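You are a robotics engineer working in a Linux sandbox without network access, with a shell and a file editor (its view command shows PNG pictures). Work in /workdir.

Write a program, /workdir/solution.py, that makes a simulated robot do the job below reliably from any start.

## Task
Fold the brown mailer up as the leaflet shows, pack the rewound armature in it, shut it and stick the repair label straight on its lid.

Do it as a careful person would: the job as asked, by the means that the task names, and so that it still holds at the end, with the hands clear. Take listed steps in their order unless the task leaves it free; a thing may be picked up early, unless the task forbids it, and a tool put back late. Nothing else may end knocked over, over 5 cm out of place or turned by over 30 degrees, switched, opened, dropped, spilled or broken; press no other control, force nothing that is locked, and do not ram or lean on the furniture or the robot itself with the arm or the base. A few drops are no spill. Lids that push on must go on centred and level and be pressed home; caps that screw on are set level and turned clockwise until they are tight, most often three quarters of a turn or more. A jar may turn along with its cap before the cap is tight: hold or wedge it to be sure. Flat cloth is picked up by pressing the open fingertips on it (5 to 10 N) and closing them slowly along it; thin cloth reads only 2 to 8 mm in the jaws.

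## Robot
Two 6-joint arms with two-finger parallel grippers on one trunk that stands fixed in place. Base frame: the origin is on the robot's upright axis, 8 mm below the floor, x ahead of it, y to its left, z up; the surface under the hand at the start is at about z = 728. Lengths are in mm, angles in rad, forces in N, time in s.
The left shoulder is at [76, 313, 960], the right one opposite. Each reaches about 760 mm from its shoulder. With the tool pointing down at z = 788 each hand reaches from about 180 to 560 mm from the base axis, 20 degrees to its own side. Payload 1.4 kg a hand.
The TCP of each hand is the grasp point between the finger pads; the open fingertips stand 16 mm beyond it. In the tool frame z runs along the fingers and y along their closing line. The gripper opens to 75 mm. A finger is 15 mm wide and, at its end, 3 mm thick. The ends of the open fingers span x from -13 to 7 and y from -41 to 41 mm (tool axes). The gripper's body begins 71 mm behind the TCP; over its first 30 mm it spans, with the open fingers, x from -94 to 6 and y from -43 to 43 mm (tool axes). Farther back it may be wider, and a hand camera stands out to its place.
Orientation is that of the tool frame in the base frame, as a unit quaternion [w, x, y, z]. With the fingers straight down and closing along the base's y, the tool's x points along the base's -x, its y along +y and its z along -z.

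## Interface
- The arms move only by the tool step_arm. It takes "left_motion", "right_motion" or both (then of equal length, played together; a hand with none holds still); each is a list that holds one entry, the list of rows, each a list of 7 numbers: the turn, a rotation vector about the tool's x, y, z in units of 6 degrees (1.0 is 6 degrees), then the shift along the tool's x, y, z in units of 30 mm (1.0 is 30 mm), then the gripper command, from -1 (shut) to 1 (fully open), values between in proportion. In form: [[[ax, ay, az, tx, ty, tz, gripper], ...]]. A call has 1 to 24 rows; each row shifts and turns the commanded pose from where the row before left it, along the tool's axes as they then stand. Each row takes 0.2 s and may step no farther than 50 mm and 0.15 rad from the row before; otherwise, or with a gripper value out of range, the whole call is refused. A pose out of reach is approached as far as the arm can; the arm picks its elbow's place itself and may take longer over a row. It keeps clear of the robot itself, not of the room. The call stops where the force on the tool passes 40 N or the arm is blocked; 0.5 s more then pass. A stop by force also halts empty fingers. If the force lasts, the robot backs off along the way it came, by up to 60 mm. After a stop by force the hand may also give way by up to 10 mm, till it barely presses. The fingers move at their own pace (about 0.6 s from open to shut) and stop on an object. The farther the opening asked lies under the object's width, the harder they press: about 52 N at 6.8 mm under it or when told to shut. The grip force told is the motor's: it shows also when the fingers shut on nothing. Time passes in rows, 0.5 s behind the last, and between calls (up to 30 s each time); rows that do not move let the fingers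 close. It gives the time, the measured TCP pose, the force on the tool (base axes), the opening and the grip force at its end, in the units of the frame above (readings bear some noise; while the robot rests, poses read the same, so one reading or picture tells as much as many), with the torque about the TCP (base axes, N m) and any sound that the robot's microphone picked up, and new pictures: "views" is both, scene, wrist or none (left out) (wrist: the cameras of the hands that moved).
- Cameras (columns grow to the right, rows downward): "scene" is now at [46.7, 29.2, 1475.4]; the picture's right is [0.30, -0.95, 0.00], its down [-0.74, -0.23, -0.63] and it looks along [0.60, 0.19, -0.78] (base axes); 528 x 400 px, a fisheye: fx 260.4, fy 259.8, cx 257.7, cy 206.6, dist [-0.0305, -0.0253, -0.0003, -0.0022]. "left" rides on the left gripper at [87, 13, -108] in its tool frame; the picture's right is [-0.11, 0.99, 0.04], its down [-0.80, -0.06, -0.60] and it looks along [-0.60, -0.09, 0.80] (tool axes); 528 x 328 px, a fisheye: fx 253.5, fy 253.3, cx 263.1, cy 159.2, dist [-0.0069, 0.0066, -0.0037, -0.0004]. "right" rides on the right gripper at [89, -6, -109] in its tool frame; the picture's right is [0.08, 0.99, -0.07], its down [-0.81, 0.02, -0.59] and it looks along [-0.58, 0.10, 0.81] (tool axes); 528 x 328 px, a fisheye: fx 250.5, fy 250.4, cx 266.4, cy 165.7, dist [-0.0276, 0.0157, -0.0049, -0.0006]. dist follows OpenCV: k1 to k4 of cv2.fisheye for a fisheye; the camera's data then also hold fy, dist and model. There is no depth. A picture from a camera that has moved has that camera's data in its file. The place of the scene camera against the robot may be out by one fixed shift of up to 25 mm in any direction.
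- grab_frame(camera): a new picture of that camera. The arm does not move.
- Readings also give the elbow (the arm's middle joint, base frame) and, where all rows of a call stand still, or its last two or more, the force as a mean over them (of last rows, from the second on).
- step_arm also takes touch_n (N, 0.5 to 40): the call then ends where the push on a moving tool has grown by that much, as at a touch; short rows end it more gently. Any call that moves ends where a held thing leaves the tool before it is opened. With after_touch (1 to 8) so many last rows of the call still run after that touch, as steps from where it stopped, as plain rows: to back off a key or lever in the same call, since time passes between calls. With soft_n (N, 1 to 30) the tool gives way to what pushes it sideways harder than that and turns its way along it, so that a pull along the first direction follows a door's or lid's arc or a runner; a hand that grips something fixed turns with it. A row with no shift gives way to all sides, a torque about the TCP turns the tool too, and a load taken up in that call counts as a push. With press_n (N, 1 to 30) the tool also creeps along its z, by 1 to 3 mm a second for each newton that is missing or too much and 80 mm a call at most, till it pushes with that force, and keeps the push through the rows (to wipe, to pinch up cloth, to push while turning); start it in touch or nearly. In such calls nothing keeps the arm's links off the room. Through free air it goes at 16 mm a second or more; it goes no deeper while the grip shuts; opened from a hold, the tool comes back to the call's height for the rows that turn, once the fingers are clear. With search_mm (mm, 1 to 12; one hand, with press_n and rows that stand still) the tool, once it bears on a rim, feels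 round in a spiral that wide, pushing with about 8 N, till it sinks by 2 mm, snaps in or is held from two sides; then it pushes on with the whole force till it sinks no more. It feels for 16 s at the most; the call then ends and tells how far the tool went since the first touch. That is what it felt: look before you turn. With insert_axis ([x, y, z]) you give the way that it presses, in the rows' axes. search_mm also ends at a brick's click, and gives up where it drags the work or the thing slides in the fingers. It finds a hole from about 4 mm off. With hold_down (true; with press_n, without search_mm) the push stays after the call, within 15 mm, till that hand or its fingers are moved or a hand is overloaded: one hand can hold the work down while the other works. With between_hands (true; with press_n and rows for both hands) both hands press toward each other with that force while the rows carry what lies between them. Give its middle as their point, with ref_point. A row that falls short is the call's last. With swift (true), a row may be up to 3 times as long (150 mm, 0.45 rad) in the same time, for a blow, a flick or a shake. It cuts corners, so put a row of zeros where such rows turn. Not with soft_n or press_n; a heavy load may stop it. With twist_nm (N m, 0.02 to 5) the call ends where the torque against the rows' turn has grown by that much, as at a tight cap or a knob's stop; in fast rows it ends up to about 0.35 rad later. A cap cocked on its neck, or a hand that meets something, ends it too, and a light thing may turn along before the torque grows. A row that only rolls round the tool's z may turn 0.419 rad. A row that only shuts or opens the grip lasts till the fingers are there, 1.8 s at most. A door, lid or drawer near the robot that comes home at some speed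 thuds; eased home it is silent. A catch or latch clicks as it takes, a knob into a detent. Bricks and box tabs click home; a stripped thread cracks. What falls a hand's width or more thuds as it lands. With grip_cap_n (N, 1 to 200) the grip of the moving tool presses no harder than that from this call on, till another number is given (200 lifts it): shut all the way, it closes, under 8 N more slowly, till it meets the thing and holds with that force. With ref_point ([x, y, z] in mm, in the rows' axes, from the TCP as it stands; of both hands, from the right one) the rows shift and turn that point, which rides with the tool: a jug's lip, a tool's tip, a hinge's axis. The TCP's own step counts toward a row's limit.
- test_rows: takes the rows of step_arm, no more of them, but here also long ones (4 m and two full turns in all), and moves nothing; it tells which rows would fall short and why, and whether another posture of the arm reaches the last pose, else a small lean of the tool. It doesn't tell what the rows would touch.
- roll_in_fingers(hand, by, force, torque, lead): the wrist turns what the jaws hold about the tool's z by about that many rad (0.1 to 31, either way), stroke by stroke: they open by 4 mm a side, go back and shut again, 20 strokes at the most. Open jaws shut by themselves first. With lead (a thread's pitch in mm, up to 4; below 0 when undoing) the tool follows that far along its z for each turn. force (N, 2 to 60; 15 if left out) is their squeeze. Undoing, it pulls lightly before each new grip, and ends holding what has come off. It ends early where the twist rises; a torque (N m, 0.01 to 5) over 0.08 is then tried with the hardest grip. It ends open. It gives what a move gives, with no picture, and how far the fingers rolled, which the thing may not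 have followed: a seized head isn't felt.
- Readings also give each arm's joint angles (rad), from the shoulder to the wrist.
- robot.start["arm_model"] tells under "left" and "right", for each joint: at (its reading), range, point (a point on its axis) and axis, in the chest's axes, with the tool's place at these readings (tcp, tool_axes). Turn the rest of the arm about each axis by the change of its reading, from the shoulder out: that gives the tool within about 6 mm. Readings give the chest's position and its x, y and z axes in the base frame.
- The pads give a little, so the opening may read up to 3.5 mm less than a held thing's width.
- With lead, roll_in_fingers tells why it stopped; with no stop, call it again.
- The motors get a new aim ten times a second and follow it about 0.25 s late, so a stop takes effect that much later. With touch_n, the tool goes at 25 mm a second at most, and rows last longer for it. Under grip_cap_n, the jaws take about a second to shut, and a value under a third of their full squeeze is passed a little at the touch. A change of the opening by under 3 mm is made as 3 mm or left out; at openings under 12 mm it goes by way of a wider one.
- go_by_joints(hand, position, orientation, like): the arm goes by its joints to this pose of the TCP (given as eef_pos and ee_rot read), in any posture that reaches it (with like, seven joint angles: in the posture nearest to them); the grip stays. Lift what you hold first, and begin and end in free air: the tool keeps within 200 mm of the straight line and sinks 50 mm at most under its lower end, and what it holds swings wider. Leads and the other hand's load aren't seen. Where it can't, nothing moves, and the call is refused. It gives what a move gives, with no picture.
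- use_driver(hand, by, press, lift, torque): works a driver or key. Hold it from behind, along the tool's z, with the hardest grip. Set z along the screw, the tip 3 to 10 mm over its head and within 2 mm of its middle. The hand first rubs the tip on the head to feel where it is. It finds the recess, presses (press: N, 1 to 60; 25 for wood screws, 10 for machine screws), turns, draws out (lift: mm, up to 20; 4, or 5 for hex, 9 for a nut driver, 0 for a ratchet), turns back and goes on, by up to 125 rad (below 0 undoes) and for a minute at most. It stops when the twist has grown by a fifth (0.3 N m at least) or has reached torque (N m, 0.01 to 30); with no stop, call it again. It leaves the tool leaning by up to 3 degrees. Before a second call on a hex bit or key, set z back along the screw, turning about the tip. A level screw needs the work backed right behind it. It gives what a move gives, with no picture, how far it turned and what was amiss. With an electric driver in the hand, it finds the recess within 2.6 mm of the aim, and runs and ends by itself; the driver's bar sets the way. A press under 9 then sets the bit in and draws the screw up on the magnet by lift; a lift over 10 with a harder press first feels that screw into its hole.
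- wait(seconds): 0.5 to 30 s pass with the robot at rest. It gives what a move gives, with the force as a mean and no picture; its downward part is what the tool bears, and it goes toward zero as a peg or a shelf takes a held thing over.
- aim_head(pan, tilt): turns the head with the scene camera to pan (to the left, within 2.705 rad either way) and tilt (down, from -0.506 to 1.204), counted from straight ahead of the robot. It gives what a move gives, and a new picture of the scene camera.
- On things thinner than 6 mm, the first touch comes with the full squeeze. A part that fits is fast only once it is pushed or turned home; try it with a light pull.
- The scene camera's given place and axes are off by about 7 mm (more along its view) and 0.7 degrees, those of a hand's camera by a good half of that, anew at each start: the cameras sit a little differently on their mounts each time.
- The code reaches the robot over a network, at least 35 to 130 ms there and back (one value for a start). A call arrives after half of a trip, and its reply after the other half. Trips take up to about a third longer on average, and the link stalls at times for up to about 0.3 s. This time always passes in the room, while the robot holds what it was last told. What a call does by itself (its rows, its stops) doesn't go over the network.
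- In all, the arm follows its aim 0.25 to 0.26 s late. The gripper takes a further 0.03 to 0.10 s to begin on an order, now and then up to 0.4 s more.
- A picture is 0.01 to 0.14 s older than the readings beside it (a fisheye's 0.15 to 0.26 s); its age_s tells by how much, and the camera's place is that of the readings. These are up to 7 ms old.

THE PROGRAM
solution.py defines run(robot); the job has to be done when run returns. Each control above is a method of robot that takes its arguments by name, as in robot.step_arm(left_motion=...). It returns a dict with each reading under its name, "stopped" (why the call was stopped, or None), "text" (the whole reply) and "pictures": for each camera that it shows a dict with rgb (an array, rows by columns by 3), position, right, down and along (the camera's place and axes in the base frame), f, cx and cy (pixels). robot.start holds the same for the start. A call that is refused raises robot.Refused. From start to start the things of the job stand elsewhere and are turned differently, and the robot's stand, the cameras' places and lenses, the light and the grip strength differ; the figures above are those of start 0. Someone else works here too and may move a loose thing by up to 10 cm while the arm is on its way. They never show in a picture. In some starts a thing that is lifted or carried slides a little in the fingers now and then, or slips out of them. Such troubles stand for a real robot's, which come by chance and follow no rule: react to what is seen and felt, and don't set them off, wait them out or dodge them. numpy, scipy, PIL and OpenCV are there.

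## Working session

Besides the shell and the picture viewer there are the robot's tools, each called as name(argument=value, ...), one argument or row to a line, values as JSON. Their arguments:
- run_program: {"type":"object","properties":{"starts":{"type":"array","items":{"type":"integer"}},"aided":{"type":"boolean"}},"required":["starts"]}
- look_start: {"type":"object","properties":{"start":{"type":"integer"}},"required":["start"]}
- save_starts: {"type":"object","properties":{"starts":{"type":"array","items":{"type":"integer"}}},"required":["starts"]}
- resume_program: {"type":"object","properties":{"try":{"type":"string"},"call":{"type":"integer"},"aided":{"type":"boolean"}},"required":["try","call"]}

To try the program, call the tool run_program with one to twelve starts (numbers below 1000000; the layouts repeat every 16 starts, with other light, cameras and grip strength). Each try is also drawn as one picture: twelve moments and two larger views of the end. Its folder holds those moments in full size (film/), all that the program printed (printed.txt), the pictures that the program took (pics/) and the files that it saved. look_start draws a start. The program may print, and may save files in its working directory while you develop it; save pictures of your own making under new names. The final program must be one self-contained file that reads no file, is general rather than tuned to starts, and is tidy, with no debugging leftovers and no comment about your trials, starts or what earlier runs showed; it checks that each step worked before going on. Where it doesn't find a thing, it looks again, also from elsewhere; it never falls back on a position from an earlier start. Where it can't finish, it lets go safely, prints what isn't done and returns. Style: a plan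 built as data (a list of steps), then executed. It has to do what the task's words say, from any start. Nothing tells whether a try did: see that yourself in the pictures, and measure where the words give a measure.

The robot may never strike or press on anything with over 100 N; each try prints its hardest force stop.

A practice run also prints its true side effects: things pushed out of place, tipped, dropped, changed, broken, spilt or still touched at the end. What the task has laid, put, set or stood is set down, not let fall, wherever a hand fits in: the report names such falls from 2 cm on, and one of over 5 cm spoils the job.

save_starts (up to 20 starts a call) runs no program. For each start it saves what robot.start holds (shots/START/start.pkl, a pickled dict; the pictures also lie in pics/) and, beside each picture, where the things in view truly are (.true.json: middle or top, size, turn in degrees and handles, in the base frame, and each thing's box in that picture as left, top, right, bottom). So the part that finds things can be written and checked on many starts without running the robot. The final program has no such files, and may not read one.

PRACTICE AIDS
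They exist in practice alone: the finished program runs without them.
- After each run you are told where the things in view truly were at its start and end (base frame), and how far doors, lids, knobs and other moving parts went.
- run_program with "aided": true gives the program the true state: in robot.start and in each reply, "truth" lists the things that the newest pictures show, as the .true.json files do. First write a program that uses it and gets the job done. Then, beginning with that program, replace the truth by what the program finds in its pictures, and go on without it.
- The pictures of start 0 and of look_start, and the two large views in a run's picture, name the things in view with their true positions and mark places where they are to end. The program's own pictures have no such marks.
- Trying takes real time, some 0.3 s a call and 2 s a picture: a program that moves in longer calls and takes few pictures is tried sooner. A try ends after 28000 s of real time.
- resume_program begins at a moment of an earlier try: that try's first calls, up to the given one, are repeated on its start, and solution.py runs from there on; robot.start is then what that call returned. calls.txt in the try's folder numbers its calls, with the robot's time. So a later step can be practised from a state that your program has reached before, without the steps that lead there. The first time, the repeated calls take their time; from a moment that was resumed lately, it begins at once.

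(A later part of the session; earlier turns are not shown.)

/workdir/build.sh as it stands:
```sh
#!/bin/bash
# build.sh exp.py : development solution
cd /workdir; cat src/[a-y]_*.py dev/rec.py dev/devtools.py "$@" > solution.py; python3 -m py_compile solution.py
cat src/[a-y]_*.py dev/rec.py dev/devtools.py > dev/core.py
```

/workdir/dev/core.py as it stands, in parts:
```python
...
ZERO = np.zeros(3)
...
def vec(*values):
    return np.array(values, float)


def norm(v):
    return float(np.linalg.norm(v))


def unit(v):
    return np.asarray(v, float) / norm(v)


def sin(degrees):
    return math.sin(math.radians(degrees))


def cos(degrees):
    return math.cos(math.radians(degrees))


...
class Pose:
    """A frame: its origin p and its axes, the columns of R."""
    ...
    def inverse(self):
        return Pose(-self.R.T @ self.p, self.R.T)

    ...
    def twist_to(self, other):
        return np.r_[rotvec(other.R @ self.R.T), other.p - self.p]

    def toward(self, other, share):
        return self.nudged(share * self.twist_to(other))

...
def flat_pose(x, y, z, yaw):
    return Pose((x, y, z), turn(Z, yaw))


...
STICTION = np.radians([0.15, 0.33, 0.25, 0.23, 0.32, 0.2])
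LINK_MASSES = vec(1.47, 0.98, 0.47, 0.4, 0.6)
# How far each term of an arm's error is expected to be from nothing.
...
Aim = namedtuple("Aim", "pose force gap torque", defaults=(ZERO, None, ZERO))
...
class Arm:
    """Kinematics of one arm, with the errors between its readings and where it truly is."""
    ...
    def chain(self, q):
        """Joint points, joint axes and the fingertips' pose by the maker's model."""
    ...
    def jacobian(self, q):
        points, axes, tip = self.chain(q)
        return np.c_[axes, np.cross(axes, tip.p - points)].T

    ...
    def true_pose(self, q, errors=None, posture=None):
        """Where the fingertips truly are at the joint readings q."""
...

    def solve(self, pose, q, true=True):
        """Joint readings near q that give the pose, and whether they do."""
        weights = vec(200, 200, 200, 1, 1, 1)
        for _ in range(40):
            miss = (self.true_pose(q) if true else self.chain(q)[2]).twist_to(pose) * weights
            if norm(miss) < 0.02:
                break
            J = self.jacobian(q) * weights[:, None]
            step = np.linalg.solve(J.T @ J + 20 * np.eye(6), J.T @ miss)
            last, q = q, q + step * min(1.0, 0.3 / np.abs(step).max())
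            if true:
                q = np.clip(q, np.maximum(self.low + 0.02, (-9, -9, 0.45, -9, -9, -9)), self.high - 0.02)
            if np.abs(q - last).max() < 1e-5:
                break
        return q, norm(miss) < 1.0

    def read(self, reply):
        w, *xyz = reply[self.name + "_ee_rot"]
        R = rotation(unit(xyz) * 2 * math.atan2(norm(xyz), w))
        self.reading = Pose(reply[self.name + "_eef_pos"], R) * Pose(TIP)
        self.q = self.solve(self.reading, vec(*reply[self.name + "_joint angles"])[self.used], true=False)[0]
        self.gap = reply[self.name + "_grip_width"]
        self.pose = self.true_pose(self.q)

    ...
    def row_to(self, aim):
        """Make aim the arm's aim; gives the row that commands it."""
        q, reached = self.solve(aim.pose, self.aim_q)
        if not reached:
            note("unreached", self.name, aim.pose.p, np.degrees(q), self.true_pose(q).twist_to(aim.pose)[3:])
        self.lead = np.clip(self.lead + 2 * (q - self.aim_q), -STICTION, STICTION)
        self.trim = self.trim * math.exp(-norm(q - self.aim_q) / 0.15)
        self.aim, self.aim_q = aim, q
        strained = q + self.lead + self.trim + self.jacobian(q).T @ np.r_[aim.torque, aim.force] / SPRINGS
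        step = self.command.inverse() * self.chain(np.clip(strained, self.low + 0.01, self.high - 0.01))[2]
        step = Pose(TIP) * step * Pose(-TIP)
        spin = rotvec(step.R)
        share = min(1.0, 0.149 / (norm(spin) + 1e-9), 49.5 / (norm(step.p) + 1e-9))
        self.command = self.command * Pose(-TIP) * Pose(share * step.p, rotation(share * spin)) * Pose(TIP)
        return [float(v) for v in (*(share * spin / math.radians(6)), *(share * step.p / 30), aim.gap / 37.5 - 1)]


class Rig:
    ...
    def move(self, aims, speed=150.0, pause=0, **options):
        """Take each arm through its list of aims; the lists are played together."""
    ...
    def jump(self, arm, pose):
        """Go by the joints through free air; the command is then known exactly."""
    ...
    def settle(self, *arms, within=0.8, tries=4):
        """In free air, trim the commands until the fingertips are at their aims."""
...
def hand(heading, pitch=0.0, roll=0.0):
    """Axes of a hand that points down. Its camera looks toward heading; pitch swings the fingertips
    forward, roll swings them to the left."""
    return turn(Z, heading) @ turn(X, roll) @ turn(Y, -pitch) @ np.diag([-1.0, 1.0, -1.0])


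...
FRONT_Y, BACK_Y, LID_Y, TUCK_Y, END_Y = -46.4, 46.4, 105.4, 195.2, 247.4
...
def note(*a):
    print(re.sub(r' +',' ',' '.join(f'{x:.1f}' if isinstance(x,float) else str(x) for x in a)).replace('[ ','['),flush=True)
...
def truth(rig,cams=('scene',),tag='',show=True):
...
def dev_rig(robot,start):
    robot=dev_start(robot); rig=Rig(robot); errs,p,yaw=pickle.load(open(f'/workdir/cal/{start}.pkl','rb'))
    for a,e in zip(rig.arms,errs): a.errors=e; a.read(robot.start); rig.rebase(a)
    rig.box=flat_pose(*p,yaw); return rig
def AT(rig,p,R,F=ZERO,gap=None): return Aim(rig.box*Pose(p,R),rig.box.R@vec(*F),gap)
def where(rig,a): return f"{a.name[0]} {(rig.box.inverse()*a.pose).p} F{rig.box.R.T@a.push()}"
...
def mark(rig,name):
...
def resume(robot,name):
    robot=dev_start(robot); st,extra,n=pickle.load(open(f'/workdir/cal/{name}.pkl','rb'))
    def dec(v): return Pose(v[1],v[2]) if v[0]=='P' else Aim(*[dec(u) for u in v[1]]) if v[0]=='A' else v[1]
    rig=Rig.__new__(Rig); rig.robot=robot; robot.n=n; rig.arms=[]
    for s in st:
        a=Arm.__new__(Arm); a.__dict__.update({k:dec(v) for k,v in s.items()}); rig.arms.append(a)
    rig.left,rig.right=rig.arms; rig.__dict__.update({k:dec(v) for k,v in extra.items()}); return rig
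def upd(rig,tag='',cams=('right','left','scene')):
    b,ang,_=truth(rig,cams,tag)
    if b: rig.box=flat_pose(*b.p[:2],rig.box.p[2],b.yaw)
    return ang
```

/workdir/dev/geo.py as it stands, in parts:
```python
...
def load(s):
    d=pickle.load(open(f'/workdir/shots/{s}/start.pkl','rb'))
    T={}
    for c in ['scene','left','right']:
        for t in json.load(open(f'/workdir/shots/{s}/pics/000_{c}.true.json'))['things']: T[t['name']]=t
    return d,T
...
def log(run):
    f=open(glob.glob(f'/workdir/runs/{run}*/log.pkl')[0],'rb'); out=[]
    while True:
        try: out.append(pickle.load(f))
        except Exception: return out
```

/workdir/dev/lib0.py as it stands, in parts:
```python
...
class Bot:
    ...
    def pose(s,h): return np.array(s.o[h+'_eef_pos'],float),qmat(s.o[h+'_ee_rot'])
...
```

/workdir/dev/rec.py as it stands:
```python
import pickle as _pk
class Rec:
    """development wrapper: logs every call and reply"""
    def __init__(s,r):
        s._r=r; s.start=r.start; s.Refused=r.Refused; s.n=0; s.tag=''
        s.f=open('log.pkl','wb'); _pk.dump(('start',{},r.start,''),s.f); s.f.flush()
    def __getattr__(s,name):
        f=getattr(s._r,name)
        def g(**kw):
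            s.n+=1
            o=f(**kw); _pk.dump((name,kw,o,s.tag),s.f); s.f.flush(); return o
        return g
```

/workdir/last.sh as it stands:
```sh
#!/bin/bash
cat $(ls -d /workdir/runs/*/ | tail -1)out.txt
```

resume_program(
  try="016_start7",
  call=17,
  aided=true,
)

```text
start 7: the program ran to its end; ended at 143 s after 92 calls; force stops 1, the hardest at 40 N; side effects: post box is still touched; post box back is still touched; picture: runs/020_start7/film.png
truly, at the start (base frame, mm): brown mailer middle [335.0, 4.0, 724.0], turned -75.0 degrees; rewound armature middle [213.0, 337.0, 741.0], turned 52.0 degrees; brown mailer inside top [339.0, 5.0, 726.0], turned -75.0 degrees; repair label middle [413.0, -435.0, 798.0], turned -54.0 degrees; brown mailer left back ear middle [378.0, 134.0, 724.0], turned to 0.0 degrees (shut 90.0, open 0.0); brown mailer left outer wall middle [302.0, 128.0, 724.0], turned to -0.0 degrees (shut 90.0, open 0.0); brown mailer left wall top middle [294.0, 160.0, 724.0], turned to -0.0 degrees (shut 90.0, open 0.0); brown mailer left lid wing middle [453.0, 147.0, 724.0], turned to 0.0 degrees (shut 90.0, open 0.0); brown mailer left inner wall middle [286.0, 191.0, 724.0], turned to -0.0 degrees (shut 90.0, open 0.0); brown mailer back wall middle [408.0, 24.0, 724.0], turned to -0.0 degrees (shut 90.0, open 0.0); brown mailer right inner wall middle [383.0, -182.0, 724.0], turned to -0.0 degrees (shut 90.0, open 0.0); brown mailer left front ear middle [234.0, 97.0, 724.0], turned to -0.0 degrees (shut 90.0, open 0.0); brown mailer right wall top middle [375.0, -151.0, 724.0], turned to -0.0 degrees (shut 90.0, open 0.0); brown mailer lid middle [480.0, 42.0, 724.0], turned to -0.0 degrees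 (shut 90.0, open 0.0); brown mailer right outer wall middle [367.0, -119.0, 724.0], turned to -0.0 degrees (shut 90.0, open 0.0); brown mailer right front ear middle [292.0, -126.0, 724.0], turned to -0.0 degrees (shut 90.0, open 0.0)
truly, at the end (base frame, mm): brown mailer middle [350.0, 20.0, 724.0], turned -87.0 degrees; rewound armature middle [213.0, 337.0, 741.0], turned 52.0 degrees; brown mailer inside top [354.0, 20.0, 726.0], turned -87.0 degrees; brown mailer right front ear middle [305.0, -98.0, 752.0], turned to -8.1 degrees (shut 90.0, open 0.0); brown mailer left back ear middle [419.0, 139.0, 725.0], turned to 0.0 degrees (shut 90.0, open 0.0); brown mailer back wall middle [427.0, 24.0, 724.0], turned to -0.0 degrees (shut 90.0, open 0.0); brown mailer front wall middle [302.0, 17.0, 754.0], turned to 85.5 degrees (shut 90.0, open 0.0); brown mailer left outer wall middle [344.0, 148.0, 725.0], turned to 0.0 degrees (shut 90.0, open 0.0); brown mailer left lid wing middle [495.0, 136.0, 725.0], turned to 0.0 degrees (shut 90.0, open 0.0); brown mailer lid middle [501.0, 28.0, 724.0], turned to 0.0 degrees (shut 90.0, open 0.0); brown mailer right outer wall middle [357.0, -108.0, 725.0], turned to 0.0 degrees (shut 90.0, open 0.0); brown mailer left wall top middle [342.0, 180.0, 725.0], turned to 0.0 degrees (shut 90.0, open 0.0); brown mailer left front ear middle [293.0, 132.0, 752.0], turned to -8.1 degrees (shut 90.0, open 0.0); brown mailer right wall top middle [359.0, -141.0, 725.0], turned to 0.0 degrees (shut 90.0, open 0.0); brown mailer left inner wall middle [340.0, 212.0, 725.0], turned to -0.0 degrees (shut 90.0, open 0.0); brown mailer right inner wall middle [360.0, -173.0, 725.0], turned to -0.0 degrees (shut 90.0, open 0.0)
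truly, parts that move: brown mailer left back ear turns from 90 (shut) to 0 (open) degrees: 0 at the start, 0 to 0 on the way, 0 at the end; brown mailer left outer wall turns from 90 (shut) to 0 (open) degrees: -0 at the start, -0 to 0.3 on the way, 0 at the end; brown mailer left wall top turns from 90 (shut) to 0 (open) degrees: -0 at the start, -0 to -0 on the way, 0 at the end; brown mailer left lid wing turns from 90 (shut) to 0 (open) degrees: 0 at the start, 0 to 0 on the way, 0 at the end; brown mailer left inner wall turns from 90 (shut) to 0 (open) degrees: -0 at the start, -0 to -0 on the way, -0 at the end; brown mailer back wall turns from 90 (shut) to 0 (open) degrees: -0 at the start, -0 to 0.2 on the way, -0 at the end; brown mailer right inner wall turns from 90 (shut) to 0 (open) degrees: -0 at the start, -0 to -0 on the way, -0 at the end; brown mailer left front ear turns from 90 (shut) to 0 (open) degrees: -0 at the start, -20.2 to -0 on the way, -8.1 at the end
```

```bash
cd /workdir && ./last.sh
```

```text
#3 ([350.0, 20.0, 725.0], -87.0, 0) F=11
r [44.3 -69. 24. ] F[0. 0. 0.]
l [-53.6 60. 2.1] F[0.9 -0.1 -19.2]
[51.3 -98.8 3.3] r [51.3 -61.4 5.9] F[0. 6.3 -0.8]
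#11 ([351.0, 20.0, 724.0], -87.0, 0) F=11
#15 ([351.0, 20.0, 724.0], -87.0, 0) F=23
#19 ([351.0, 20.0, 725.0], -87.0, 0) F=30
#23 ([351.0, 20.0, 725.0], -87.0, 0) F=36
#27 ([351.0, 20.0, 725.0], -87.0, 0) F=46
#31 ([351.0, 20.0, 725.0], -87.0, 0) F=59
#35 ([351.0, 20.0, 724.0], -87.0, 0) F=76
#39 free ([351.0, 20.0, 724.0], -87.0, 0) F=36
#43 later ([351.0, 20.0, 724.0], -87.0, 0) F=36
115 [51.7 -27. 46.9] r [51.7 10.5 49. ] F[0.4 3.5 -2.7]
#47 ([351.0, 20.0, 724.0], -87.0, 0) F=112
#51 free ([351.0, 20.0, 724.0], -87.0, 0) F=56
#55 later ([351.0, 20.0, 724.0], -87.0, 0) F=56
140 [52.4 -13.4 34.8] r [52.4 24. 36.5] F[0.3 2.9 -4.3]
#59 ([351.0, 20.0, 724.0], -87.0, 0) F=134
#63 free ([351.0, 20.0, 724.0], -87.0, 0) F=69
#67 later ([351.0, 20.0, 724.0], -87.0, 0) F=69
165 [52.8 -9. 31.8] r [53.1 28.5 32.4] F[-1.7 3.7 -13.4]
#71 ([351.0, 20.0, 724.0], -87.0, 0) F=141 Lfe=-13 Rfe=-13
#75 free ([351.0, 20.0, 724.0], -87.0, 0) F=76
#79 later ([351.0, 20.0, 724.0], -87.0, 0) F=76
#84 ([351.0, 20.0, 724.0], -87.0, 0) F=143 Lfe=-20 Rfe=-20
#88 free ([351.0, 20.0, 724.0], -87.0, 0) F=85 Lfe=-8 Rfe=-8
#92 later ([350.0, 20.0, 724.0], -87.0, 0) F=85 Lfe=-8 Rfe=-8
MARK front 92
```

```bash
cd /workdir
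cat > exp/e7.py <<'E'
def run(robot):
    rig=resume(robot,'front'); L,R=rig.arms; at=lambda *a,**k:AT(rig,*a,**k); rig.robot.n=109
    note(np.degrees(R.low),np.degrees(R.high))
    HL=hand(0,35,10); hold=(-50,0,4); HR=hand(90,0,12); x=100
    def tip(p,H,F=ZERO): return at(vec(*p)-H@vec(6,0,0),H,F,0)
    def pos(): return rig.box.inverse()(R.pose((6,0,0)))
    rig.move({R:Aim(Pose(R.pose.p+70*Z,R.pose.R)),L:[L.aim._replace(force=ZERO,torque=ZERO),at((-50,62,25),hand(0,30),gap=20)]})
    rig.move({L:[at((-50,0,20),HL),at(hold,HL),at(hold,HL,(0,0,-16))],R:[tip((130,0,90),HR),tip((x,195,60),HR),tip((x,195,15),HR)]},100); rig.settle(R); note(where(rig,L),pos(),np.degrees(R.q))
    rig.move({R:[tip((x,195,0),HR),tip((x,195,0),HR,(0,0,-2)),tip((x,183,0),HR,(0,-4,-2))]},40); note(pos(),where(rig,R)); upd(rig)
    def edge(a,f,t,dz):
        u=vec(0,cos(a),sin(a)); n=vec(0,-sin(a),cos(a))
        return tip(vec(x,BACK_Y,0)+135*u-dz*Z,HR,-f*u+t*n)
    for a,f,dz in ((8,3.5,0),(18,3.5,2),(30,3,4),(45,2,8),(60,1,14),(75,0,20),(90,0,25)):
        rig.move({R:edge(a,f,1,dz)},60); note(a,pos(),where(rig,R))
        upd(rig)
    mark(rig,'b90')
    for t in (0,10,30,60):
        rig.move({R:[edge(75,0,1,25),edge(90,0,1,25)]},80)
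        for k in range(0,t,30): rig.robot.wait(seconds=min(30,t-k))
        upd(rig,f'held{t}')
        rig.move({R:[edge(a,0,0,25) for a in (75,60,45,30)]},80); upd(rig,'free')
    mark(rig,'back')
E
./build.sh exp/e7.py
```

```text
(no output)
```

resume_program(
  try="020_start7",
  call=109,
  aided=true,
)

```text
start 7: the program crashed; ended at 155 s after 4 calls; force stops 2, the hardest at 42 N; side effects: post box right back ear is still touched; picture: runs/021_start7/film.png
truly, at the start (base frame, mm): brown mailer middle [335.0, 4.0, 724.0], turned -75.0 degrees; rewound armature middle [213.0, 337.0, 741.0], turned 52.0 degrees; brown mailer inside top [339.0, 5.0, 726.0], turned -75.0 degrees; repair label middle [413.0, -435.0, 798.0], turned -54.0 degrees; brown mailer left back ear middle [378.0, 134.0, 724.0], turned to 0.0 degrees (shut 90.0, open 0.0); brown mailer left outer wall middle [302.0, 128.0, 724.0], turned to -0.0 degrees (shut 90.0, open 0.0); brown mailer left wall top middle [294.0, 160.0, 724.0], turned to -0.0 degrees (shut 90.0, open 0.0); brown mailer left lid wing middle [453.0, 147.0, 724.0], turned to 0.0 degrees (shut 90.0, open 0.0); brown mailer left inner wall middle [286.0, 191.0, 724.0], turned to -0.0 degrees (shut 90.0, open 0.0); brown mailer back wall middle [408.0, 24.0, 724.0], turned to -0.0 degrees (shut 90.0, open 0.0); brown mailer right inner wall middle [383.0, -182.0, 724.0], turned to -0.0 degrees (shut 90.0, open 0.0); brown mailer left front ear middle [234.0, 97.0, 724.0], turned to -0.0 degrees (shut 90.0, open 0.0); brown mailer right wall top middle [375.0, -151.0, 724.0], turned to -0.0 degrees (shut 90.0, open 0.0); brown mailer lid middle [480.0, 42.0, 724.0], turned to -0.0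 degrees (shut 90.0, open 0.0); brown mailer right outer wall middle [367.0, -119.0, 724.0], turned to -0.0 degrees (shut 90.0, open 0.0); brown mailer right front ear middle [292.0, -126.0, 724.0], turned to -0.0 degrees (shut 90.0, open 0.0)
truly, at the end (base frame, mm): brown mailer middle [351.0, 18.0, 725.0], turned -87.0 degrees; rewound armature middle [213.0, 337.0, 741.0], turned 52.0 degrees; brown mailer inside top [355.0, 18.0, 726.0], turned -87.0 degrees; repair label middle [413.0, -435.0, 798.0], turned -54.0 degrees; brown mailer right back ear middle [432.0, -93.0, 725.0], turned to 0.0 degrees (shut 90.0, open 0.0); brown mailer right lid wing middle [507.0, -82.0, 725.0], turned to 0.0 degrees (shut 90.0, open 0.0); brown mailer left outer wall middle [344.0, 146.0, 725.0], turned to 0.0 degrees (shut 90.0, open 0.0); brown mailer front wall middle [303.0, 16.0, 754.0], turned to 85.5 degrees (shut 90.0, open 0.0); brown mailer left front ear middle [294.0, 130.0, 752.0], turned to -8.1 degrees (shut 90.0, open 0.0); brown mailer right outer wall middle [358.0, -110.0, 725.0], turned to -0.0 degrees (shut 90.0, open 0.0); brown mailer left back ear middle [420.0, 137.0, 725.0], turned to 0.0 degrees (shut 90.0, open 0.0); brown mailer back wall middle [427.0, 22.0, 724.0], turned to -0.0 degrees (shut 90.0, open 0.0); brown mailer right wall top middle [360.0, -142.0, 725.0], turned to 0.0 degrees (shut 90.0, open 0.0); brown mailer left wall top middle [343.0, 179.0, 725.0], turned to 0.0 degrees (shut 90.0, open 0.0); brown mailer right inner wall middle [361.0, -174.0, 725.0], turned to -0.0 degrees (shut 90.0, open 0.0); brown mailer left inner wall middle [341.0, 211.0, 725.0], turned to -0.0 degrees (shut 90.0, open 0.0)
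truly, parts that move: brown mailer left back ear turns from 90 (shut) to 0 (open) degrees: 0 at the start, 0 to 0 on the way, 0 at the end; brown mailer left outer wall turns from 90 (shut) to 0 (open) degrees: -0 at the start, -0 to 0.3 on the way, 0 at the end; brown mailer left wall top turns from 90 (shut) to 0 (open) degrees: -0 at the start, -0 to -0 on the way, 0 at the end; brown mailer left lid wing turns from 90 (shut) to 0 (open) degrees: 0 at the start, 0 to 0 on the way, 0 at the end; brown mailer left inner wall turns from 90 (shut) to 0 (open) degrees: -0 at the start, -0 to -0 on the way, -0 at the end; brown mailer back wall turns from 90 (shut) to 0 (open) degrees: -0 at the start, -0 to 0.2 on the way, -0 at the end; brown mailer right inner wall turns from 90 (shut) to 0 (open) degrees: -0 at the start, -0 to -0 on the way, -0 at the end; brown mailer left front ear turns from 90 (shut) to 0 (open) degrees: -0 at the start, -20.2 to -0 on the way, -8.1 at the end
Traceback (most recent call last):
  File "solution.py", line 592, in run
    rig.move({L:[at((-50,0,20),HL),at(hold,HL),at(hold,HL,(0,0,-16))],R:[tip((130,0,90),HR),tip((x,195,60),HR),tip((x,195,15),HR)]},100); rig.settle(R); note(where(rig,L),pos(),np.degrees(R.q))
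                                                                                                                                          ~~~~~~~~~~^^^
  File "solution.py", line 307, in settle
    self.move({arm: arm.aim for arm in off})
    ~~~~~~~~~^^^^^^^^^^^^^^^^^^^^^^^^^^^^^^^
  File "solution.py", line 271, in move
    raise Trouble("an arm was stopped on its way")
<run_path>.Trouble: an arm was stopped on its way
```

```bash
cd /workdir && ./last.sh
```

```text
[-148. -88. 2. -88. 2. -118.] [173. 118. 175. 88. 178. 118.]
unreached right [517.3 -77.4 789. ] [20.5 82.9 25.8 86.9 79.1 19.3] [62.9 23.5 60.6]
unreached right [536.6 -73.4 786. ] [20.2 90.3 25.8 86.9 79.1 19. ] [111.5 41. 110.3]
unreached right [556. -69.3 783. ] [19.9 95.6 25.8 86.9 79.1 18.7] [155.4 56.3 142.2]
unreached right [556. -69.3 775.5] [19.9 96.1 25.8 86.9 79.1 18.7] [158.3 57.3 138.3]
unreached right [556. -69.3 768. ] [19.9 96.7 25.8 86.9 79.1 18.7] [161.4 58.4 134.5]
unreached right [556. -69.3 760.5] [19.9 97.3 25.8 86.9 79.1 18.7] [164.6 59.6 130.8]
unreached right [556. -69.3 753. ] [19.9 98. 25.8 86.9 79.1 18.7] [168. 60.8 127.2]
unreached right [556. -69.3 745.5] [19.9 98.6 25.8 86.9 79.1 18.7] [171.5 62.1 123.6]
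unreached right [556. -69.3 738. ] [19.9 99.3 25.8 86.9 79.1 18.7] [175.2 63.4 120.2]
unreached right [556. -69.3 738. ] [19.9 99.3 25.8 86.9 79.1 18.7] [175.2 63.4 120.2]
STOPPED stopped in row 1 (right hand): the force on the tool passed its limit at 42 N (the readings are from after the stop); the commanded pose is now the measured one []
```

```bash
cd /workdir && python3 - <<'E'
s=open('src/b_arm.py').read()
i=s.index("    def solve(self"); j=s.index("    def read(self")
s=s[:i]+'''    def solve(self, pose, q, true=True):
        """Joint readings near q that give the pose, and whether they do. Out of reach, the tool leans."""
        weights = vec(40, 40, 40, 1, 1, 1)
        low, high = (np.maximum(self.low + 0.04, ELBOW_BENT), self.high - 0.04) if true else (-9.0, 9.0)
        for _ in range(40):
            twist = (self.true_pose(q) if true else self.chain(q)[2]).twist_to(pose)
            if norm(twist * weights) < 0.005:
                break
            J = self.jacobian(q) * weights[:, None]
            for _ in range(3):
                step = np.linalg.solve(J.T @ J + 4 * np.eye(6), J.T @ (twist * weights))
                J[:, ((q <= low) & (step < 0)) | ((q >= high) & (step > 0))] = 0
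            last, q = q, np.clip(q + step * min(1.0, 0.3 / np.abs(step).max()), low, high)
            if np.abs(q - last).max() < 1e-5:
                break
        return q, norm(twist[:3]) < 0.01 and norm(twist[3:]) < 1.0

'''+s[j:]
s=s.replace("LINK_MASSES =","ELBOW_BENT = vec(-9, -9, 0.6, -9, -9, -9)            # a straighter arm is too inexact\nLINK_MASSES =")
s=s.replace('''        if not reached:
            note("unreached", self.name, aim.pose.p, np.degrees(q), self.true_pose(q).twist_to(aim.pose)[3:])
''','''        if not reached:
            unreached(self, aim, q)
''')
open('src/b_arm.py','w').write(s)
E
cat >> dev/devtools.py <<'E'
_UN=[0]
def unreached(a,aim,q):
    t=a.true_pose(q).twist_to(aim.pose); _UN[0]+=1
    if _UN[0]%10==1: note('unreached',a.name,aim.pose.p,np.degrees(q),np.degrees(norm(t[:3])),norm(t[3:]))
E
./build.sh exp/e7.py; cat > dev/reach.py <<'E'
import sys; sys.path.insert(0,'/workdir/dev')
from core import *
d=pickle.load(open('/workdir/shots/7/start.pkl','rb'))
a=Arm('right',d)
P,A,T=a.chain(vec(0,0,math.pi/2,0,math.pi/2,0)); print(P,T.p,T.R)
for z in (723,783,843,903,943):
  print('z',z)
  for lean in (-30,-15,0,15,30,45,60,90):
    ok=[]
    for r in range(100,760,10):
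        q,g=a.solve(Pose((76+r,-313,z),hand(0,lean)),vec(0,.5,1.5,1,1.57,0))
        if g: ok.append((r,np.degrees(q[2])))
    print('  ',lean,(ok[0][0],max([r for r,e in ok if e>55]+[0]),ok[-1][0]) if ok else None,end='')
  print()
E
python3 dev/reach.py; pip list 2>/dev/null | head -30
```

```text
[[  60.  -300.1  918.9]
 [  80.  -300.1  959.8]
 [  80.  -300.1 1223.8]
 [ 324.9 -300.1 1283.9]
 [ 399.  -300.1 1323.4]
 [ 434.3 -300.1 1284. ]] [ 581.3 -300.1 1239.9] [[ 0. -0.  1.]
 [ 0.  1.  0.]
 [-1.  0.  0.]]
z 723
   -30 (100, 310, 330)   -15 (100, 370, 400)   0 (100, 440, 460)   15 (120, 510, 530)   30 (190, 570, 600)   45 (250, 630, 660)   60 (350, 680, 700)   90 (600, 700, 730)
z 783
   -30 (100, 310, 310)   -15 (100, 370, 390)   0 (100, 430, 460)   15 (100, 500, 530)   30 (160, 570, 590)   45 (240, 630, 660)   60 (300, 680, 710)   90 (580, 720, 750)
z 843
   -30 (100, 270, 270)   -15 (100, 360, 370)   0 (100, 420, 450)   15 (100, 480, 510)   30 (100, 560, 580)   45 (130, 620, 650)   60 (290, 680, 710)   90 (540, 730, 750)
z 903
   -30 (100, 200, 200)   -15 (100, 310, 310)   0 (100, 390, 420)   15 (100, 460, 490)   30 (100, 530, 560)   45 (100, 610, 640)   60 (120, 670, 700)   90 (470, 740, 750)
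z 943
   -30 None   -15 (100, 250, 250)   0 (100, 370, 380)   15 (100, 440, 470)   30 (100, 520, 550)   45 (100, 590, 620)   60 (130, 660, 690)   90 (350, 740, 750)
```

```bash
cd /workdir && cat > exp/e7.py <<'E'
def run(robot):
    rig=resume(robot,'f90'); L,R=rig.arms; at=lambda *a,**k:AT(rig,*a,**k); rig.robot.n=52
    x=55; HR=hand(180,22,-3)
    def pad(p,H,F=ZERO): return at(vec(*p)-H@vec(0,37.5,0),H,F,75)
    def edge(a,f,t):
        u=vec(0,-cos(a),sin(a)); n=vec(0,sin(a),cos(a))
        return pad(vec(x,FRONT_Y,1.5)+57*u-12*Z,HR,-f*u+t*n)
    def F(): return truth(rig,('right','left'),show=False)[2]['brown mailer front wall']['now']
    for t in (0,0,2,4,8,15,30,60,120,240):
        for k in range(0,t,30): rig.robot.wait(seconds=min(30,t-k))
        a=F()
        rig.move({R:[edge(60,0,0),edge(45,0,0),pad((x,-112,20),HR)]},200); note(t,a,F())
        if t==240:
            for k in range(4): rig.robot.wait(seconds=30); note(F())
        rig.move({R:[edge(45,2,2),edge(60,1,3),edge(90,0,3)]},200)
E
./build.sh exp/e7.py
```

```text
(no output)
```

resume_program(
  try="019_start7",
  call=52,
  aided=true,
)

```text
start 7: the program crashed; ended at 49 s after 12 calls; force stops 2, the hardest at 40 N; side effects: the hand isn't clear of post box; picture: runs/022_start7/film.png
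truly, at the start (base frame, mm): brown mailer middle [335.0, 4.0, 724.0], turned -75.0 degrees; rewound armature middle [213.0, 337.0, 741.0], turned 52.0 degrees; brown mailer inside top [339.0, 5.0, 726.0], turned -75.0 degrees; repair label middle [413.0, -435.0, 798.0], turned -54.0 degrees; brown mailer left back ear middle [378.0, 134.0, 724.0], turned to 0.0 degrees (shut 90.0, open 0.0); brown mailer left outer wall middle [302.0, 128.0, 724.0], turned to -0.0 degrees (shut 90.0, open 0.0); brown mailer left wall top middle [294.0, 160.0, 724.0], turned to -0.0 degrees (shut 90.0, open 0.0); brown mailer left lid wing middle [453.0, 147.0, 724.0], turned to 0.0 degrees (shut 90.0, open 0.0); brown mailer left inner wall middle [286.0, 191.0, 724.0], turned to -0.0 degrees (shut 90.0, open 0.0); brown mailer back wall middle [408.0, 24.0, 724.0], turned to -0.0 degrees (shut 90.0, open 0.0); brown mailer right inner wall middle [383.0, -182.0, 724.0], turned to -0.0 degrees (shut 90.0, open 0.0); brown mailer left front ear middle [234.0, 97.0, 724.0], turned to -0.0 degrees (shut 90.0, open 0.0); brown mailer right wall top middle [375.0, -151.0, 724.0], turned to -0.0 degrees (shut 90.0, open 0.0); brown mailer lid middle [480.0, 42.0, 724.0], turned to -0.0 degrees (shut 90.0, open 0.0); brown mailer right outer wall middle [367.0, -119.0, 724.0], turned to -0.0 degrees (shut 90.0, open 0.0); brown mailer right front ear middle [292.0, -126.0, 724.0], turned to -0.0 degrees (shut 90.0, open 0.0)
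truly, at the end (base frame, mm): brown mailer middle [353.0, 19.0, 725.0], turned -86.0 degrees; rewound armature middle [213.0, 337.0, 741.0], turned 52.0 degrees; brown mailer inside top [357.0, 20.0, 726.0], turned -86.0 degrees; brown mailer front wall middle [283.0, 15.0, 742.0], turned to 37.7 degrees (shut 90.0, open 0.0); brown mailer right front ear middle [291.0, -100.0, 742.0], turned to 0.0 degrees (shut 90.0, open 0.0); brown mailer left outer wall middle [345.0, 147.0, 725.0], turned to 0.3 degrees (shut 90.0, open 0.0); brown mailer left front ear middle [277.0, 130.0, 742.0], turned to 0.0 degrees (shut 90.0, open 0.0); brown mailer left back ear middle [420.0, 139.0, 725.0], turned to 0.0 degrees (shut 90.0, open 0.0); brown mailer back wall middle [429.0, 24.0, 725.0], turned to -0.0 degrees (shut 90.0, open 0.0); brown mailer right outer wall middle [361.0, -108.0, 725.0], turned to 0.0 degrees (shut 90.0, open 0.0); brown mailer left wall top middle [343.0, 180.0, 725.0], turned to 0.0 degrees (shut 90.0, open 0.0); brown mailer right wall top middle [363.0, -141.0, 725.0], turned to 0.0 degrees (shut 90.0, open 0.0); brown mailer left inner wall middle [341.0, 212.0, 725.0], turned to -0.0 degrees (shut 90.0, open 0.0); brown mailer right back ear middle [434.0, -91.0, 725.0], turned to 0.0 degrees (shut 90.0, open 0.0); brown mailer right inner wall middle [365.0, -173.0, 725.0], turned to -0.0 degrees (shut 90.0, open 0.0); brown mailer left lid wing middle [496.0, 137.0, 725.0], turned to 0.0 degrees (shut 90.0, open 0.0)
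truly, parts that move: brown mailer left back ear turns from 90 (shut) to 0 (open) degrees: 0 at the start, 0 to 0 on the way, 0 at the end; brown mailer left outer wall turns from 90 (shut) to 0 (open) degrees: -0 at the start, -0 to 0.3 on the way, 0.3 at the end; brown mailer left wall top turns from 90 (shut) to 0 (open) degrees: -0 at the start, -0 to -0 on the way, 0 at the end; brown mailer left lid wing turns from 90 (shut) to 0 (open) degrees: 0 at the start, 0 to 0 on the way, 0 at the end; brown mailer left inner wall turns from 90 (shut) to 0 (open) degrees: -0 at the start, -0 to -0 on the way, -0 at the end; brown mailer back wall turns from 90 (shut) to 0 (open) degrees: -0 at the start, -0 to -0 on the way, -0 at the end; brown mailer right inner wall turns from 90 (shut) to 0 (open) degrees: -0 at the start, -0 to -0 on the way, -0 at the end; brown mailer left front ear turns from 90 (shut) to 0 (open) degrees: -0 at the start, -0 to -0 on the way, 0 at the end
Traceback (most recent call last):
  File "solution.py", line 605, in run
    rig.move({R:[edge(45,2,2),edge(60,1,3),edge(90,0,3)]},200)
    ~~~~~~~~^^^^^^^^^^^^^^^^^^^^^^^^^^^^^^^^^^^^^^^^^^^^^^^^^^
  File "solution.py", line 273, in move
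    raise Trouble("an arm was stopped on its way")
<run_path>.Trouble: an arm was stopped on its way
```

```bash
cd /workdir && ./last.sh
```

```text
0 74.3 35.8
0 74.3 37.7
STOPPED stopped in row 3 (left hand): the force on the tool passed its limit at 40 N (the readings are from after the stop); the commanded pose is now the measured one []
```

```bash
cd /workdir && python3 - <<'E'
import sys; sys.path.insert(0,'dev')
from geo import *
for run in ('022','020','017'):
    print(run)
    for n,kw,o,t in log(run):
        if n in('step_arm','wait'): print('  ',o['left_force'],o['right_force'],o['stopped'] and 'STOP')
E
sed -i 's/    for t in (0,0,2/    rig.move({L:L.aim._replace(force=-10*Z,torque=ZERO)})\n    for t in (0,0,2/' exp/e7.py; ./build.sh exp/e7.py
```

```text
022
   [2.4, 1.4, 25.0] [2.8, 2.5, -0.5] None
   [2.3, 0.6, 23.4] [-6.4, 2.7, 0.3] None
   [2.7, 1.2, 23.3] [4.0, 1.8, -0.6] None
   [1.5, -0.3, 1.1] [0.4, 0.4, 0.0] STOP
020
   [0.4, -0.3, -0.5] [0.7, -0.1, -1.0] None
   [2.4, -0.4, 19.3] [-0.5, 0.0, 1.3] None
   [3.9, 0.4, 22.7] [-7.9, -0.3, -0.3] None
   [2.5, 0.2, 22.1] [-7.7, 1.4, -5.3] None
   [2.4, -0.3, 22.0] [-6.4, 0.0, -2.4] None
   [1.9, 1.5, 22.2] [-5.1, 1.6, -3.5] None
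   [2.4, 0.3, 23.1] [-4.0, 1.3, -3.4] None
   [2.4, -0.2, 21.2] [-6.9, -1.1, 0.1] None
   [1.8, 0.1, 20.7] [-6.0, -0.6, 1.9] None
   [3.0, 0.8, 23.0] [1.6, 1.7, -1.3] None
   [3.0, 0.7, 21.5] [1.9, 0.4, -0.9] None
   [1.7, 1.3, 21.4] [-5.9, -1.2, 1.9] None
   [2.8, 0.5, 22.2] [5.2, 2.9, -2.5] None
   [2.6, -0.1, 22.6] [1.7, 0.7, -0.8] None
   [1.5, 0.9, 20.8] [-2.8, -0.7, 6.8] None
   [2.4, 0.7, 22.3] [0.8, -0.2, 0.1] None
   [2.4, 1.4, 22.5] [0.7, 1.0, -0.4] None
   [1.9, 0.4, 21.3] [-4.9, -3.0, 11.8] None
   [2.2, 0.5, 23.3] [2.4, 1.2, -0.7] None
   [2.3, 0.3, 22.6] [1.1, 1.7, -0.9] None
   [2.1, 0.2, 20.5] [-7.0, -3.6, 13.9] None
   [2.3, 1.2, 21.4] [-3.5, -2.0, 10.2] None
   [2.8, 1.0, 22.7] [1.7, 1.0, -0.8] None
   [2.6, 0.6, 23.3] [2.3, 0.8, -1.0] None
017
   [-1.5, 2.7, 4.3] [-0.5, -0.5, 3.2] None
   [-4.7, 2.0, 4.3] [-2.8, -4.3, 3.8] None
   [2.7, -0.7, 2.8] [-3.7, -3.3, 4.6] None
   [-4.4, 1.6, -0.2] [3.7, 0.8, -3.3] None
   [3.7, -2.6, -1.7] [-0.3, -1.7, 0.2] None
   [1.6, 0.4, -1.7] [-2.4, -4.0, 2.2] None
   [1.0, -1.2, -0.2] [-1.0, -1.7, 1.6] None
   [1.2, -1.1, -0.6] [0.9, 0.6, -0.9] None
   [1.0, -0.8, -0.7] [0.0, 0.0, 16.2] None
   [1.3, -0.9, -1.8] [-0.9, -2.3, 16.5] None
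   [0.3, -0.6, 0.2] [-4.9, -4.6, 16.2] None
   [1.0, -1.3, -0.5] [-1.1, -1.7, 0.4] None
   [1.0, -0.9, -1.1] [5.7, 5.8, -1.0] None
   [0.8, -0.7, -1.2] [1.4, 2.1, -0.6] None
   [1.3, -0.8, -1.3] [0.9, 0.8, -1.0] None
   [1.0, -1.5, -1.7] [0.1, 0.6, -1.6] None
   [2.1, -1.8, -1.4] [0.4, -1.1, -0.8] None
   [1.4, -0.2, -1.0] [-0.3, 0.1, -1.3] None
   [1.9, -1.1, -0.4] [0.8, 0.7, 17.5] None
   [1.5, -1.5, -0.6] [-0.3, -1.2, 16.7] None
   [1.3, -1.4, -0.8] [4.5, 2.3, 14.3] None
   [1.1, -0.9, -0.4] [3.5, 3.4, -0.4] None
   [1.2, -0.4, -0.2] [3.2, 3.2, -1.9] None
   [2.3, -0.8, -0.4] [2.1, 2.3, -1.3] None
   [0.9, -0.7, -1.2] [0.0, -0.4, 0.1] None
   [1.3, -0.8, -0.6] [1.2, 1.2, -1.1] None
   [1.3, -1.4, -0.7] [-2.7, -2.2, 0.9] None
   [1.2, -1.1, 0.3] [-3.2, -4.2, 1.0] None
   [0.9, -1.1, -0.4] [1.8, 1.5, 17.5] None
   [0.9, -0.5, -1.1] [-1.3, -0.1, 15.9] None
   [1.1, -0.1, -0.5] [3.5, 1.0, 14.3] None
   [1.5, -0.7, -1.4] [-3.1, -3.4, 1.1] None
   [0.7, -0.8, -0.9] [4.9, 4.0, -1.5] None
   [1.4, -0.6, -0.9] [4.6, 0.2, 2.1] None
```

resume_program(
  try="019_start7",
  call=52,
  aided=true,
)

```text
start 7: the program ran to its end; ended at 684 s after 92 calls; force stops 0; side effects: post box is still touched; picture: runs/023_start7/film.png
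truly, at the start (base frame, mm): brown mailer middle [335.0, 4.0, 724.0], turned -75.0 degrees; rewound armature middle [213.0, 337.0, 741.0], turned 52.0 degrees; brown mailer inside top [339.0, 5.0, 726.0], turned -75.0 degrees; repair label middle [413.0, -435.0, 798.0], turned -54.0 degrees; brown mailer left back ear middle [378.0, 134.0, 724.0], turned to 0.0 degrees (shut 90.0, open 0.0); brown mailer left outer wall middle [302.0, 128.0, 724.0], turned to -0.0 degrees (shut 90.0, open 0.0); brown mailer left wall top middle [294.0, 160.0, 724.0], turned to -0.0 degrees (shut 90.0, open 0.0); brown mailer left lid wing middle [453.0, 147.0, 724.0], turned to 0.0 degrees (shut 90.0, open 0.0); brown mailer left inner wall middle [286.0, 191.0, 724.0], turned to -0.0 degrees (shut 90.0, open 0.0); brown mailer back wall middle [408.0, 24.0, 724.0], turned to -0.0 degrees (shut 90.0, open 0.0); brown mailer right inner wall middle [383.0, -182.0, 724.0], turned to -0.0 degrees (shut 90.0, open 0.0); brown mailer left front ear middle [234.0, 97.0, 724.0], turned to -0.0 degrees (shut 90.0, open 0.0); brown mailer right wall top middle [375.0, -151.0, 724.0], turned to -0.0 degrees (shut 90.0, open 0.0); brown mailer lid middle [480.0, 42.0, 724.0], turned to -0.0 degrees (shut 90.0, open 0.0); brown mailer right outer wall middle [367.0, -119.0, 724.0], turned to -0.0 degrees (shut 90.0, open 0.0); brown mailer right front ear middle [292.0, -126.0, 724.0], turned to -0.0 degrees (shut 90.0, open 0.0)
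truly, at the end (base frame, mm): brown mailer middle [370.0, 29.0, 725.0], turned -74.0 degrees; rewound armature middle [213.0, 337.0, 741.0], turned 52.0 degrees; brown mailer inside top [374.0, 30.0, 726.0], turned -74.0 degrees; brown mailer left outer wall middle [334.0, 152.0, 725.0], turned to 0.0 degrees (shut 90.0, open 0.0); brown mailer front wall middle [302.0, 9.0, 741.0], turned to 35.1 degrees (shut 90.0, open 0.0); brown mailer left front ear middle [271.0, 120.0, 741.0], turned to 0.0 degrees (shut 90.0, open 0.0); brown mailer right front ear middle [335.0, -101.0, 741.0], turned to 0.0 degrees (shut 90.0, open 0.0); brown mailer back wall middle [443.0, 50.0, 725.0], turned to -0.0 degrees (shut 90.0, open 0.0); brown mailer right outer wall middle [405.0, -94.0, 725.0], turned to 0.0 degrees (shut 90.0, open 0.0); brown mailer left back ear middle [410.0, 160.0, 725.0], turned to 0.0 degrees (shut 90.0, open 0.0); brown mailer left wall top middle [325.0, 183.0, 725.0], turned to 0.0 degrees (shut 90.0, open 0.0); brown mailer right wall top middle [414.0, -126.0, 725.0], turned to 0.0 degrees (shut 90.0, open 0.0); brown mailer right back ear middle [473.0, -61.0, 725.0], turned to 0.0 degrees (shut 90.0, open 0.0); brown mailer left inner wall middle [317.0, 214.0, 725.0], turned to -0.0 degrees (shut 90.0, open 0.0); brown mailer right inner wall middle [423.0, -157.0, 725.0], turned to -0.0 degrees (shut 90.0, open 0.0); brown mailer lid middle [514.0, 70.0, 725.0], turned to -0.0 degrees (shut 90.0, open 0.0)
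truly, parts that move: brown mailer left back ear turns from 90 (shut) to 0 (open) degrees: 0 at the start, 0 to 0 on the way, 0 at the end; brown mailer left outer wall turns from 90 (shut) to 0 (open) degrees: -0 at the start, -0 to 0.3 on the way, 0 at the end; brown mailer left wall top turns from 90 (shut) to 0 (open) degrees: -0 at the start, -0 to -0 on the way, 0 at the end; brown mailer left lid wing turns from 90 (shut) to 0 (open) degrees: 0 at the start, 0 to 0 on the way, 0 at the end; brown mailer left inner wall turns from 90 (shut) to 0 (open) degrees: -0 at the start, -0 to -0 on the way, -0 at the end; brown mailer back wall turns from 90 (shut) to 0 (open) degrees: -0 at the start, -0 to -0 on the way, -0 at the end; brown mailer right inner wall turns from 90 (shut) to 0 (open) degrees: -0 at the start, -0 to -0 on the way, -0 at the end; brown mailer left front ear turns from 90 (shut) to 0 (open) degrees: -0 at the start, -0 to -0 on the way, 0 at the end
```

```bash
cd /workdir && ./last.sh
```

```text
0 73.1 37.9
0 69.6 38.2
2 64.4 35.9
4 38.3 34.6
8 35.2 35.2
15 36.2 36.2
30 38.2 35.9
60 36.0 35.4
120 38.2 33.0
240 37.5 32.4
32.4
32.4
32.4
32.4
```

```bash
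cd /workdir && cat > exp/e2.py <<'E'
def drag(rig,goal,c=(0,15),r=90,N=5):
    L,R=rig.arms; b0=rig.box; mid=b0.toward(goal,.5); d=mid.R.T@Y
    spots={a:vec(*c,4)+a.side*r*d for a in (L,R)}; Hs={L:hand(-20,0,-8),R:hand(20,0,8)}
    for a in (L,R): rig.jump(a,Pose(b0(spots[a])+40*Z,Hs[a]))
    rig.move({a:[Aim(Pose(b0(spots[a])+20*Z,Hs[a]),ZERO,0),Aim(Pose(b0(spots[a]),Hs[a])),Aim(Pose(b0(spots[a]),Hs[a]),-N*Z)] for a in (L,R)},60)
    spots={a:b0.inverse()(a.pose.p) for a in (L,R)}
    P=lambda a,s:b0.toward(goal,s)(spots[a])
    rig.move({a:[Aim(Pose(P(a,s),Hs[a]),N*(-Z+.6*unit(P(a,s+.01)-P(a,s)))) for s in np.linspace(0,1,8)] for a in (L,R)},50); note(where(rig,L),where(rig,R))
    rig.move({a:Aim(Pose(a.pose.p,Hs[a]),-N*Z) for a in (L,R)})
    rig.move({a:[Aim(Pose(a.pose.p,Hs[a])),Aim(Pose(a.pose.p+40*Z,Hs[a]))] for a in (L,R)},60); upd(rig)
def run(robot):
    rig=dev_rig(robot,7); L,R=rig.arms; at=lambda *a,**k:AT(rig,*a,**k)
    rig.robot.aim_head(pan=0,tilt=1.15)
    drag(rig,flat_pose(360,-50,723,0))
    if abs(rig.box.yaw)>6: drag(rig,flat_pose(360,-50,723,0))
    mark(rig,'side')
    HR=hand(0,5,45); hold=(0,-15,4); HL=hand(0,0,-12); g=25
    def pad(p,H,F=ZERO): return at(vec(*p)-H@vec(0,g/2,0),H,F,g)
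    def pos(): return rig.box.inverse()(L.pose((0,g/2,0)))
    rig.move({R:at((0,-15,30),HR),L:pad((0,256,30),HL)})
    rig.move({R:[at(hold,HR),at(hold,HR,(0,0,-12))],L:[pad((0,256,0),HL),pad((0,256,0),HL,(0,0,-2))]},60); note(where(rig,R),pos())
    rig.move({L:pad((0,244,0),HL,(0,-4,-2)),R:at(hold,HR,(0,2,-12))},30); note(pos(),where(rig,L)); upd(rig)
    def edge(a,f,t,dz):
        u=vec(0,cos(a),sin(a)); n=vec(0,-sin(a),cos(a))
        return pad(vec(0,BACK_Y,0)+198*u-dz*Z,hand(0,a/4,-12-a/4),-f*u+t*n)
    for a,f,dz in ((5,3,0),(12,3,1),(20,2.5,3),(30,2,5),(45,1,10),(60,0,14),(75,0,20),(90,0,25),(105,0,25)):
        rig.move({L:edge(a,f,1,dz)},80); note(a,pos(),where(rig,L))
        A=upd(rig)
    mark(rig,'b90')
    rig.move({L:[edge(a,0,0,20) for a in (90,75,60,45)]+[pad((0,240,120),hand(0,10,-25))]},80); upd(rig,'free')
    mark(rig,'b45')
E
./build.sh exp/e2.py
```

```text
(no output)
```

run_program(
  starts=[7],
  aided=true,
)

```text
start 7: the program ran to its end; ended at 48 s after 65 calls; force stops 0; side effects: post box is still touched; picture: runs/024_start7/film.png
truly, at the start (base frame, mm): brown mailer middle [335.0, 4.0, 724.0], turned -75.0 degrees; rewound armature middle [213.0, 337.0, 741.0], turned 52.0 degrees; brown mailer inside top [339.0, 5.0, 726.0], turned -75.0 degrees; repair label middle [413.0, -435.0, 798.0], turned -54.0 degrees; brown mailer left back ear middle [378.0, 134.0, 724.0], turned to 0.0 degrees (shut 90.0, open 0.0); brown mailer left outer wall middle [302.0, 128.0, 724.0], turned to -0.0 degrees (shut 90.0, open 0.0); brown mailer left wall top middle [294.0, 160.0, 724.0], turned to -0.0 degrees (shut 90.0, open 0.0); brown mailer left lid wing middle [453.0, 147.0, 724.0], turned to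 0.0 degrees (shut 90.0, open 0.0); brown mailer left inner wall middle [286.0, 191.0, 724.0], turned to -0.0 degrees (shut 90.0, open 0.0); brown mailer back wall middle [408.0, 24.0, 724.0], turned to -0.0 degrees (shut 90.0, open 0.0); brown mailer right inner wall middle [383.0, -182.0, 724.0], turned to -0.0 degrees (shut 90.0, open 0.0); brown mailer left front ear middle [234.0, 97.0, 724.0], turned to -0.0 degrees (shut 90.0, open 0.0); brown mailer right wall top middle [375.0, -151.0, 724.0], turned to -0.0 degrees (shut 90.0, open 0.0); brown mailer lid middle [480.0, 42.0, 724.0], turned to -0.0 degrees (shut 90.0, open 0.0); brown mailer right outer wall middle [367.0, -119.0, 724.0], turned to -0.0 degrees (shut 90.0, open 0.0); brown mailer right front ear middle [292.0, -126.0, 724.0], turned to -0.0 degrees (shut 90.0, open 0.0)
truly, at the end (base frame, mm): brown mailer middle [337.0, -52.0, 724.0], turned -22.0 degrees; rewound armature middle [213.0, 337.0, 741.0], turned 52.0 degrees; brown mailer inside top [338.0, -48.0, 726.0], turned -22.0 degrees; repair label middle [413.0, -435.0, 798.0], turned -54.0 degrees; brown mailer front wall middle [308.0, -122.0, 725.0], turned to 0.3 degrees (shut 90.0, open 0.0); brown mailer back wall middle [365.0, 19.0, 725.0], turned to 0.3 degrees (shut 90.0, open 0.0); brown mailer left front ear middle [202.0, -77.0, 725.0], turned to 0.0 degrees (shut 90.0, open 0.0); brown mailer right front ear middle [415.0, -164.0, 725.0], turned to 0.0 degrees (shut 90.0, open 0.0); brown mailer left outer wall middle [218.0, -4.0, 725.0], turned to 0.0 degrees (shut 90.0, open 0.0); brown mailer right outer wall middle [455.0, -100.0, 725.0], turned to 0.0 degrees (shut 90.0, open 0.0); brown mailer tuck flap middle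 [420.0, 153.0, 725.0], turned to 0.9 degrees (shut 90.0, open 0.0); brown mailer left back ear middle [258.0, 61.0, 725.0], turned to 0.1 degrees (shut 90.0, open 0.0); brown mailer right back ear middle [471.0, -26.0, 725.0], turned to 0.1 degrees (shut 90.0, open 0.0); brown mailer left wall top middle [188.0, 9.0, 725.0], turned to -0.0 degrees (shut 90.0, open 0.0); brown mailer lid middle [393.0, 88.0, 725.0], turned to -0.6 degrees (shut 90.0, open 0.0); brown mailer right wall top middle [486.0, -112.0, 725.0], turned to 0.0 degrees (shut 90.0, open 0.0)
truly, parts that move: brown mailer left back ear turns from 90 (shut) to 0 (open) degrees: 0 at the start, 0 to 0.1 on the way, 0.1 at the end; brown mailer left outer wall turns from 90 (shut) to 0 (open) degrees: -0 at the start, -0 to -0 on the way, 0 at the end; brown mailer left wall top turns from 90 (shut) to 0 (open) degrees: -0 at the start, -0 to -0 on the way, -0 at the end; brown mailer left lid wing turns from 90 (shut) to 0 (open) degrees: 0 at the start, 0 to 0.1 on the way, 0.1 at the end; brown mailer left inner wall turns from 90 (shut) to 0 (open) degrees: -0 at the start, -0 to -0 on the way, -0 at the end; brown mailer back wall turns from 90 (shut) to 0 (open) degrees: -0 at the start, -0 to 6.6 on the way, 0.3 at the end; brown mailer right inner wall turns from 90 (shut) to 0 (open) degrees: -0 at the start, -0 to -0 on the way, 0 at the end; brown mailer left front ear turns from 90 (shut) to 0 (open) degrees: -0 at the start, -0 to -0 on the way, 0 at the end
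```

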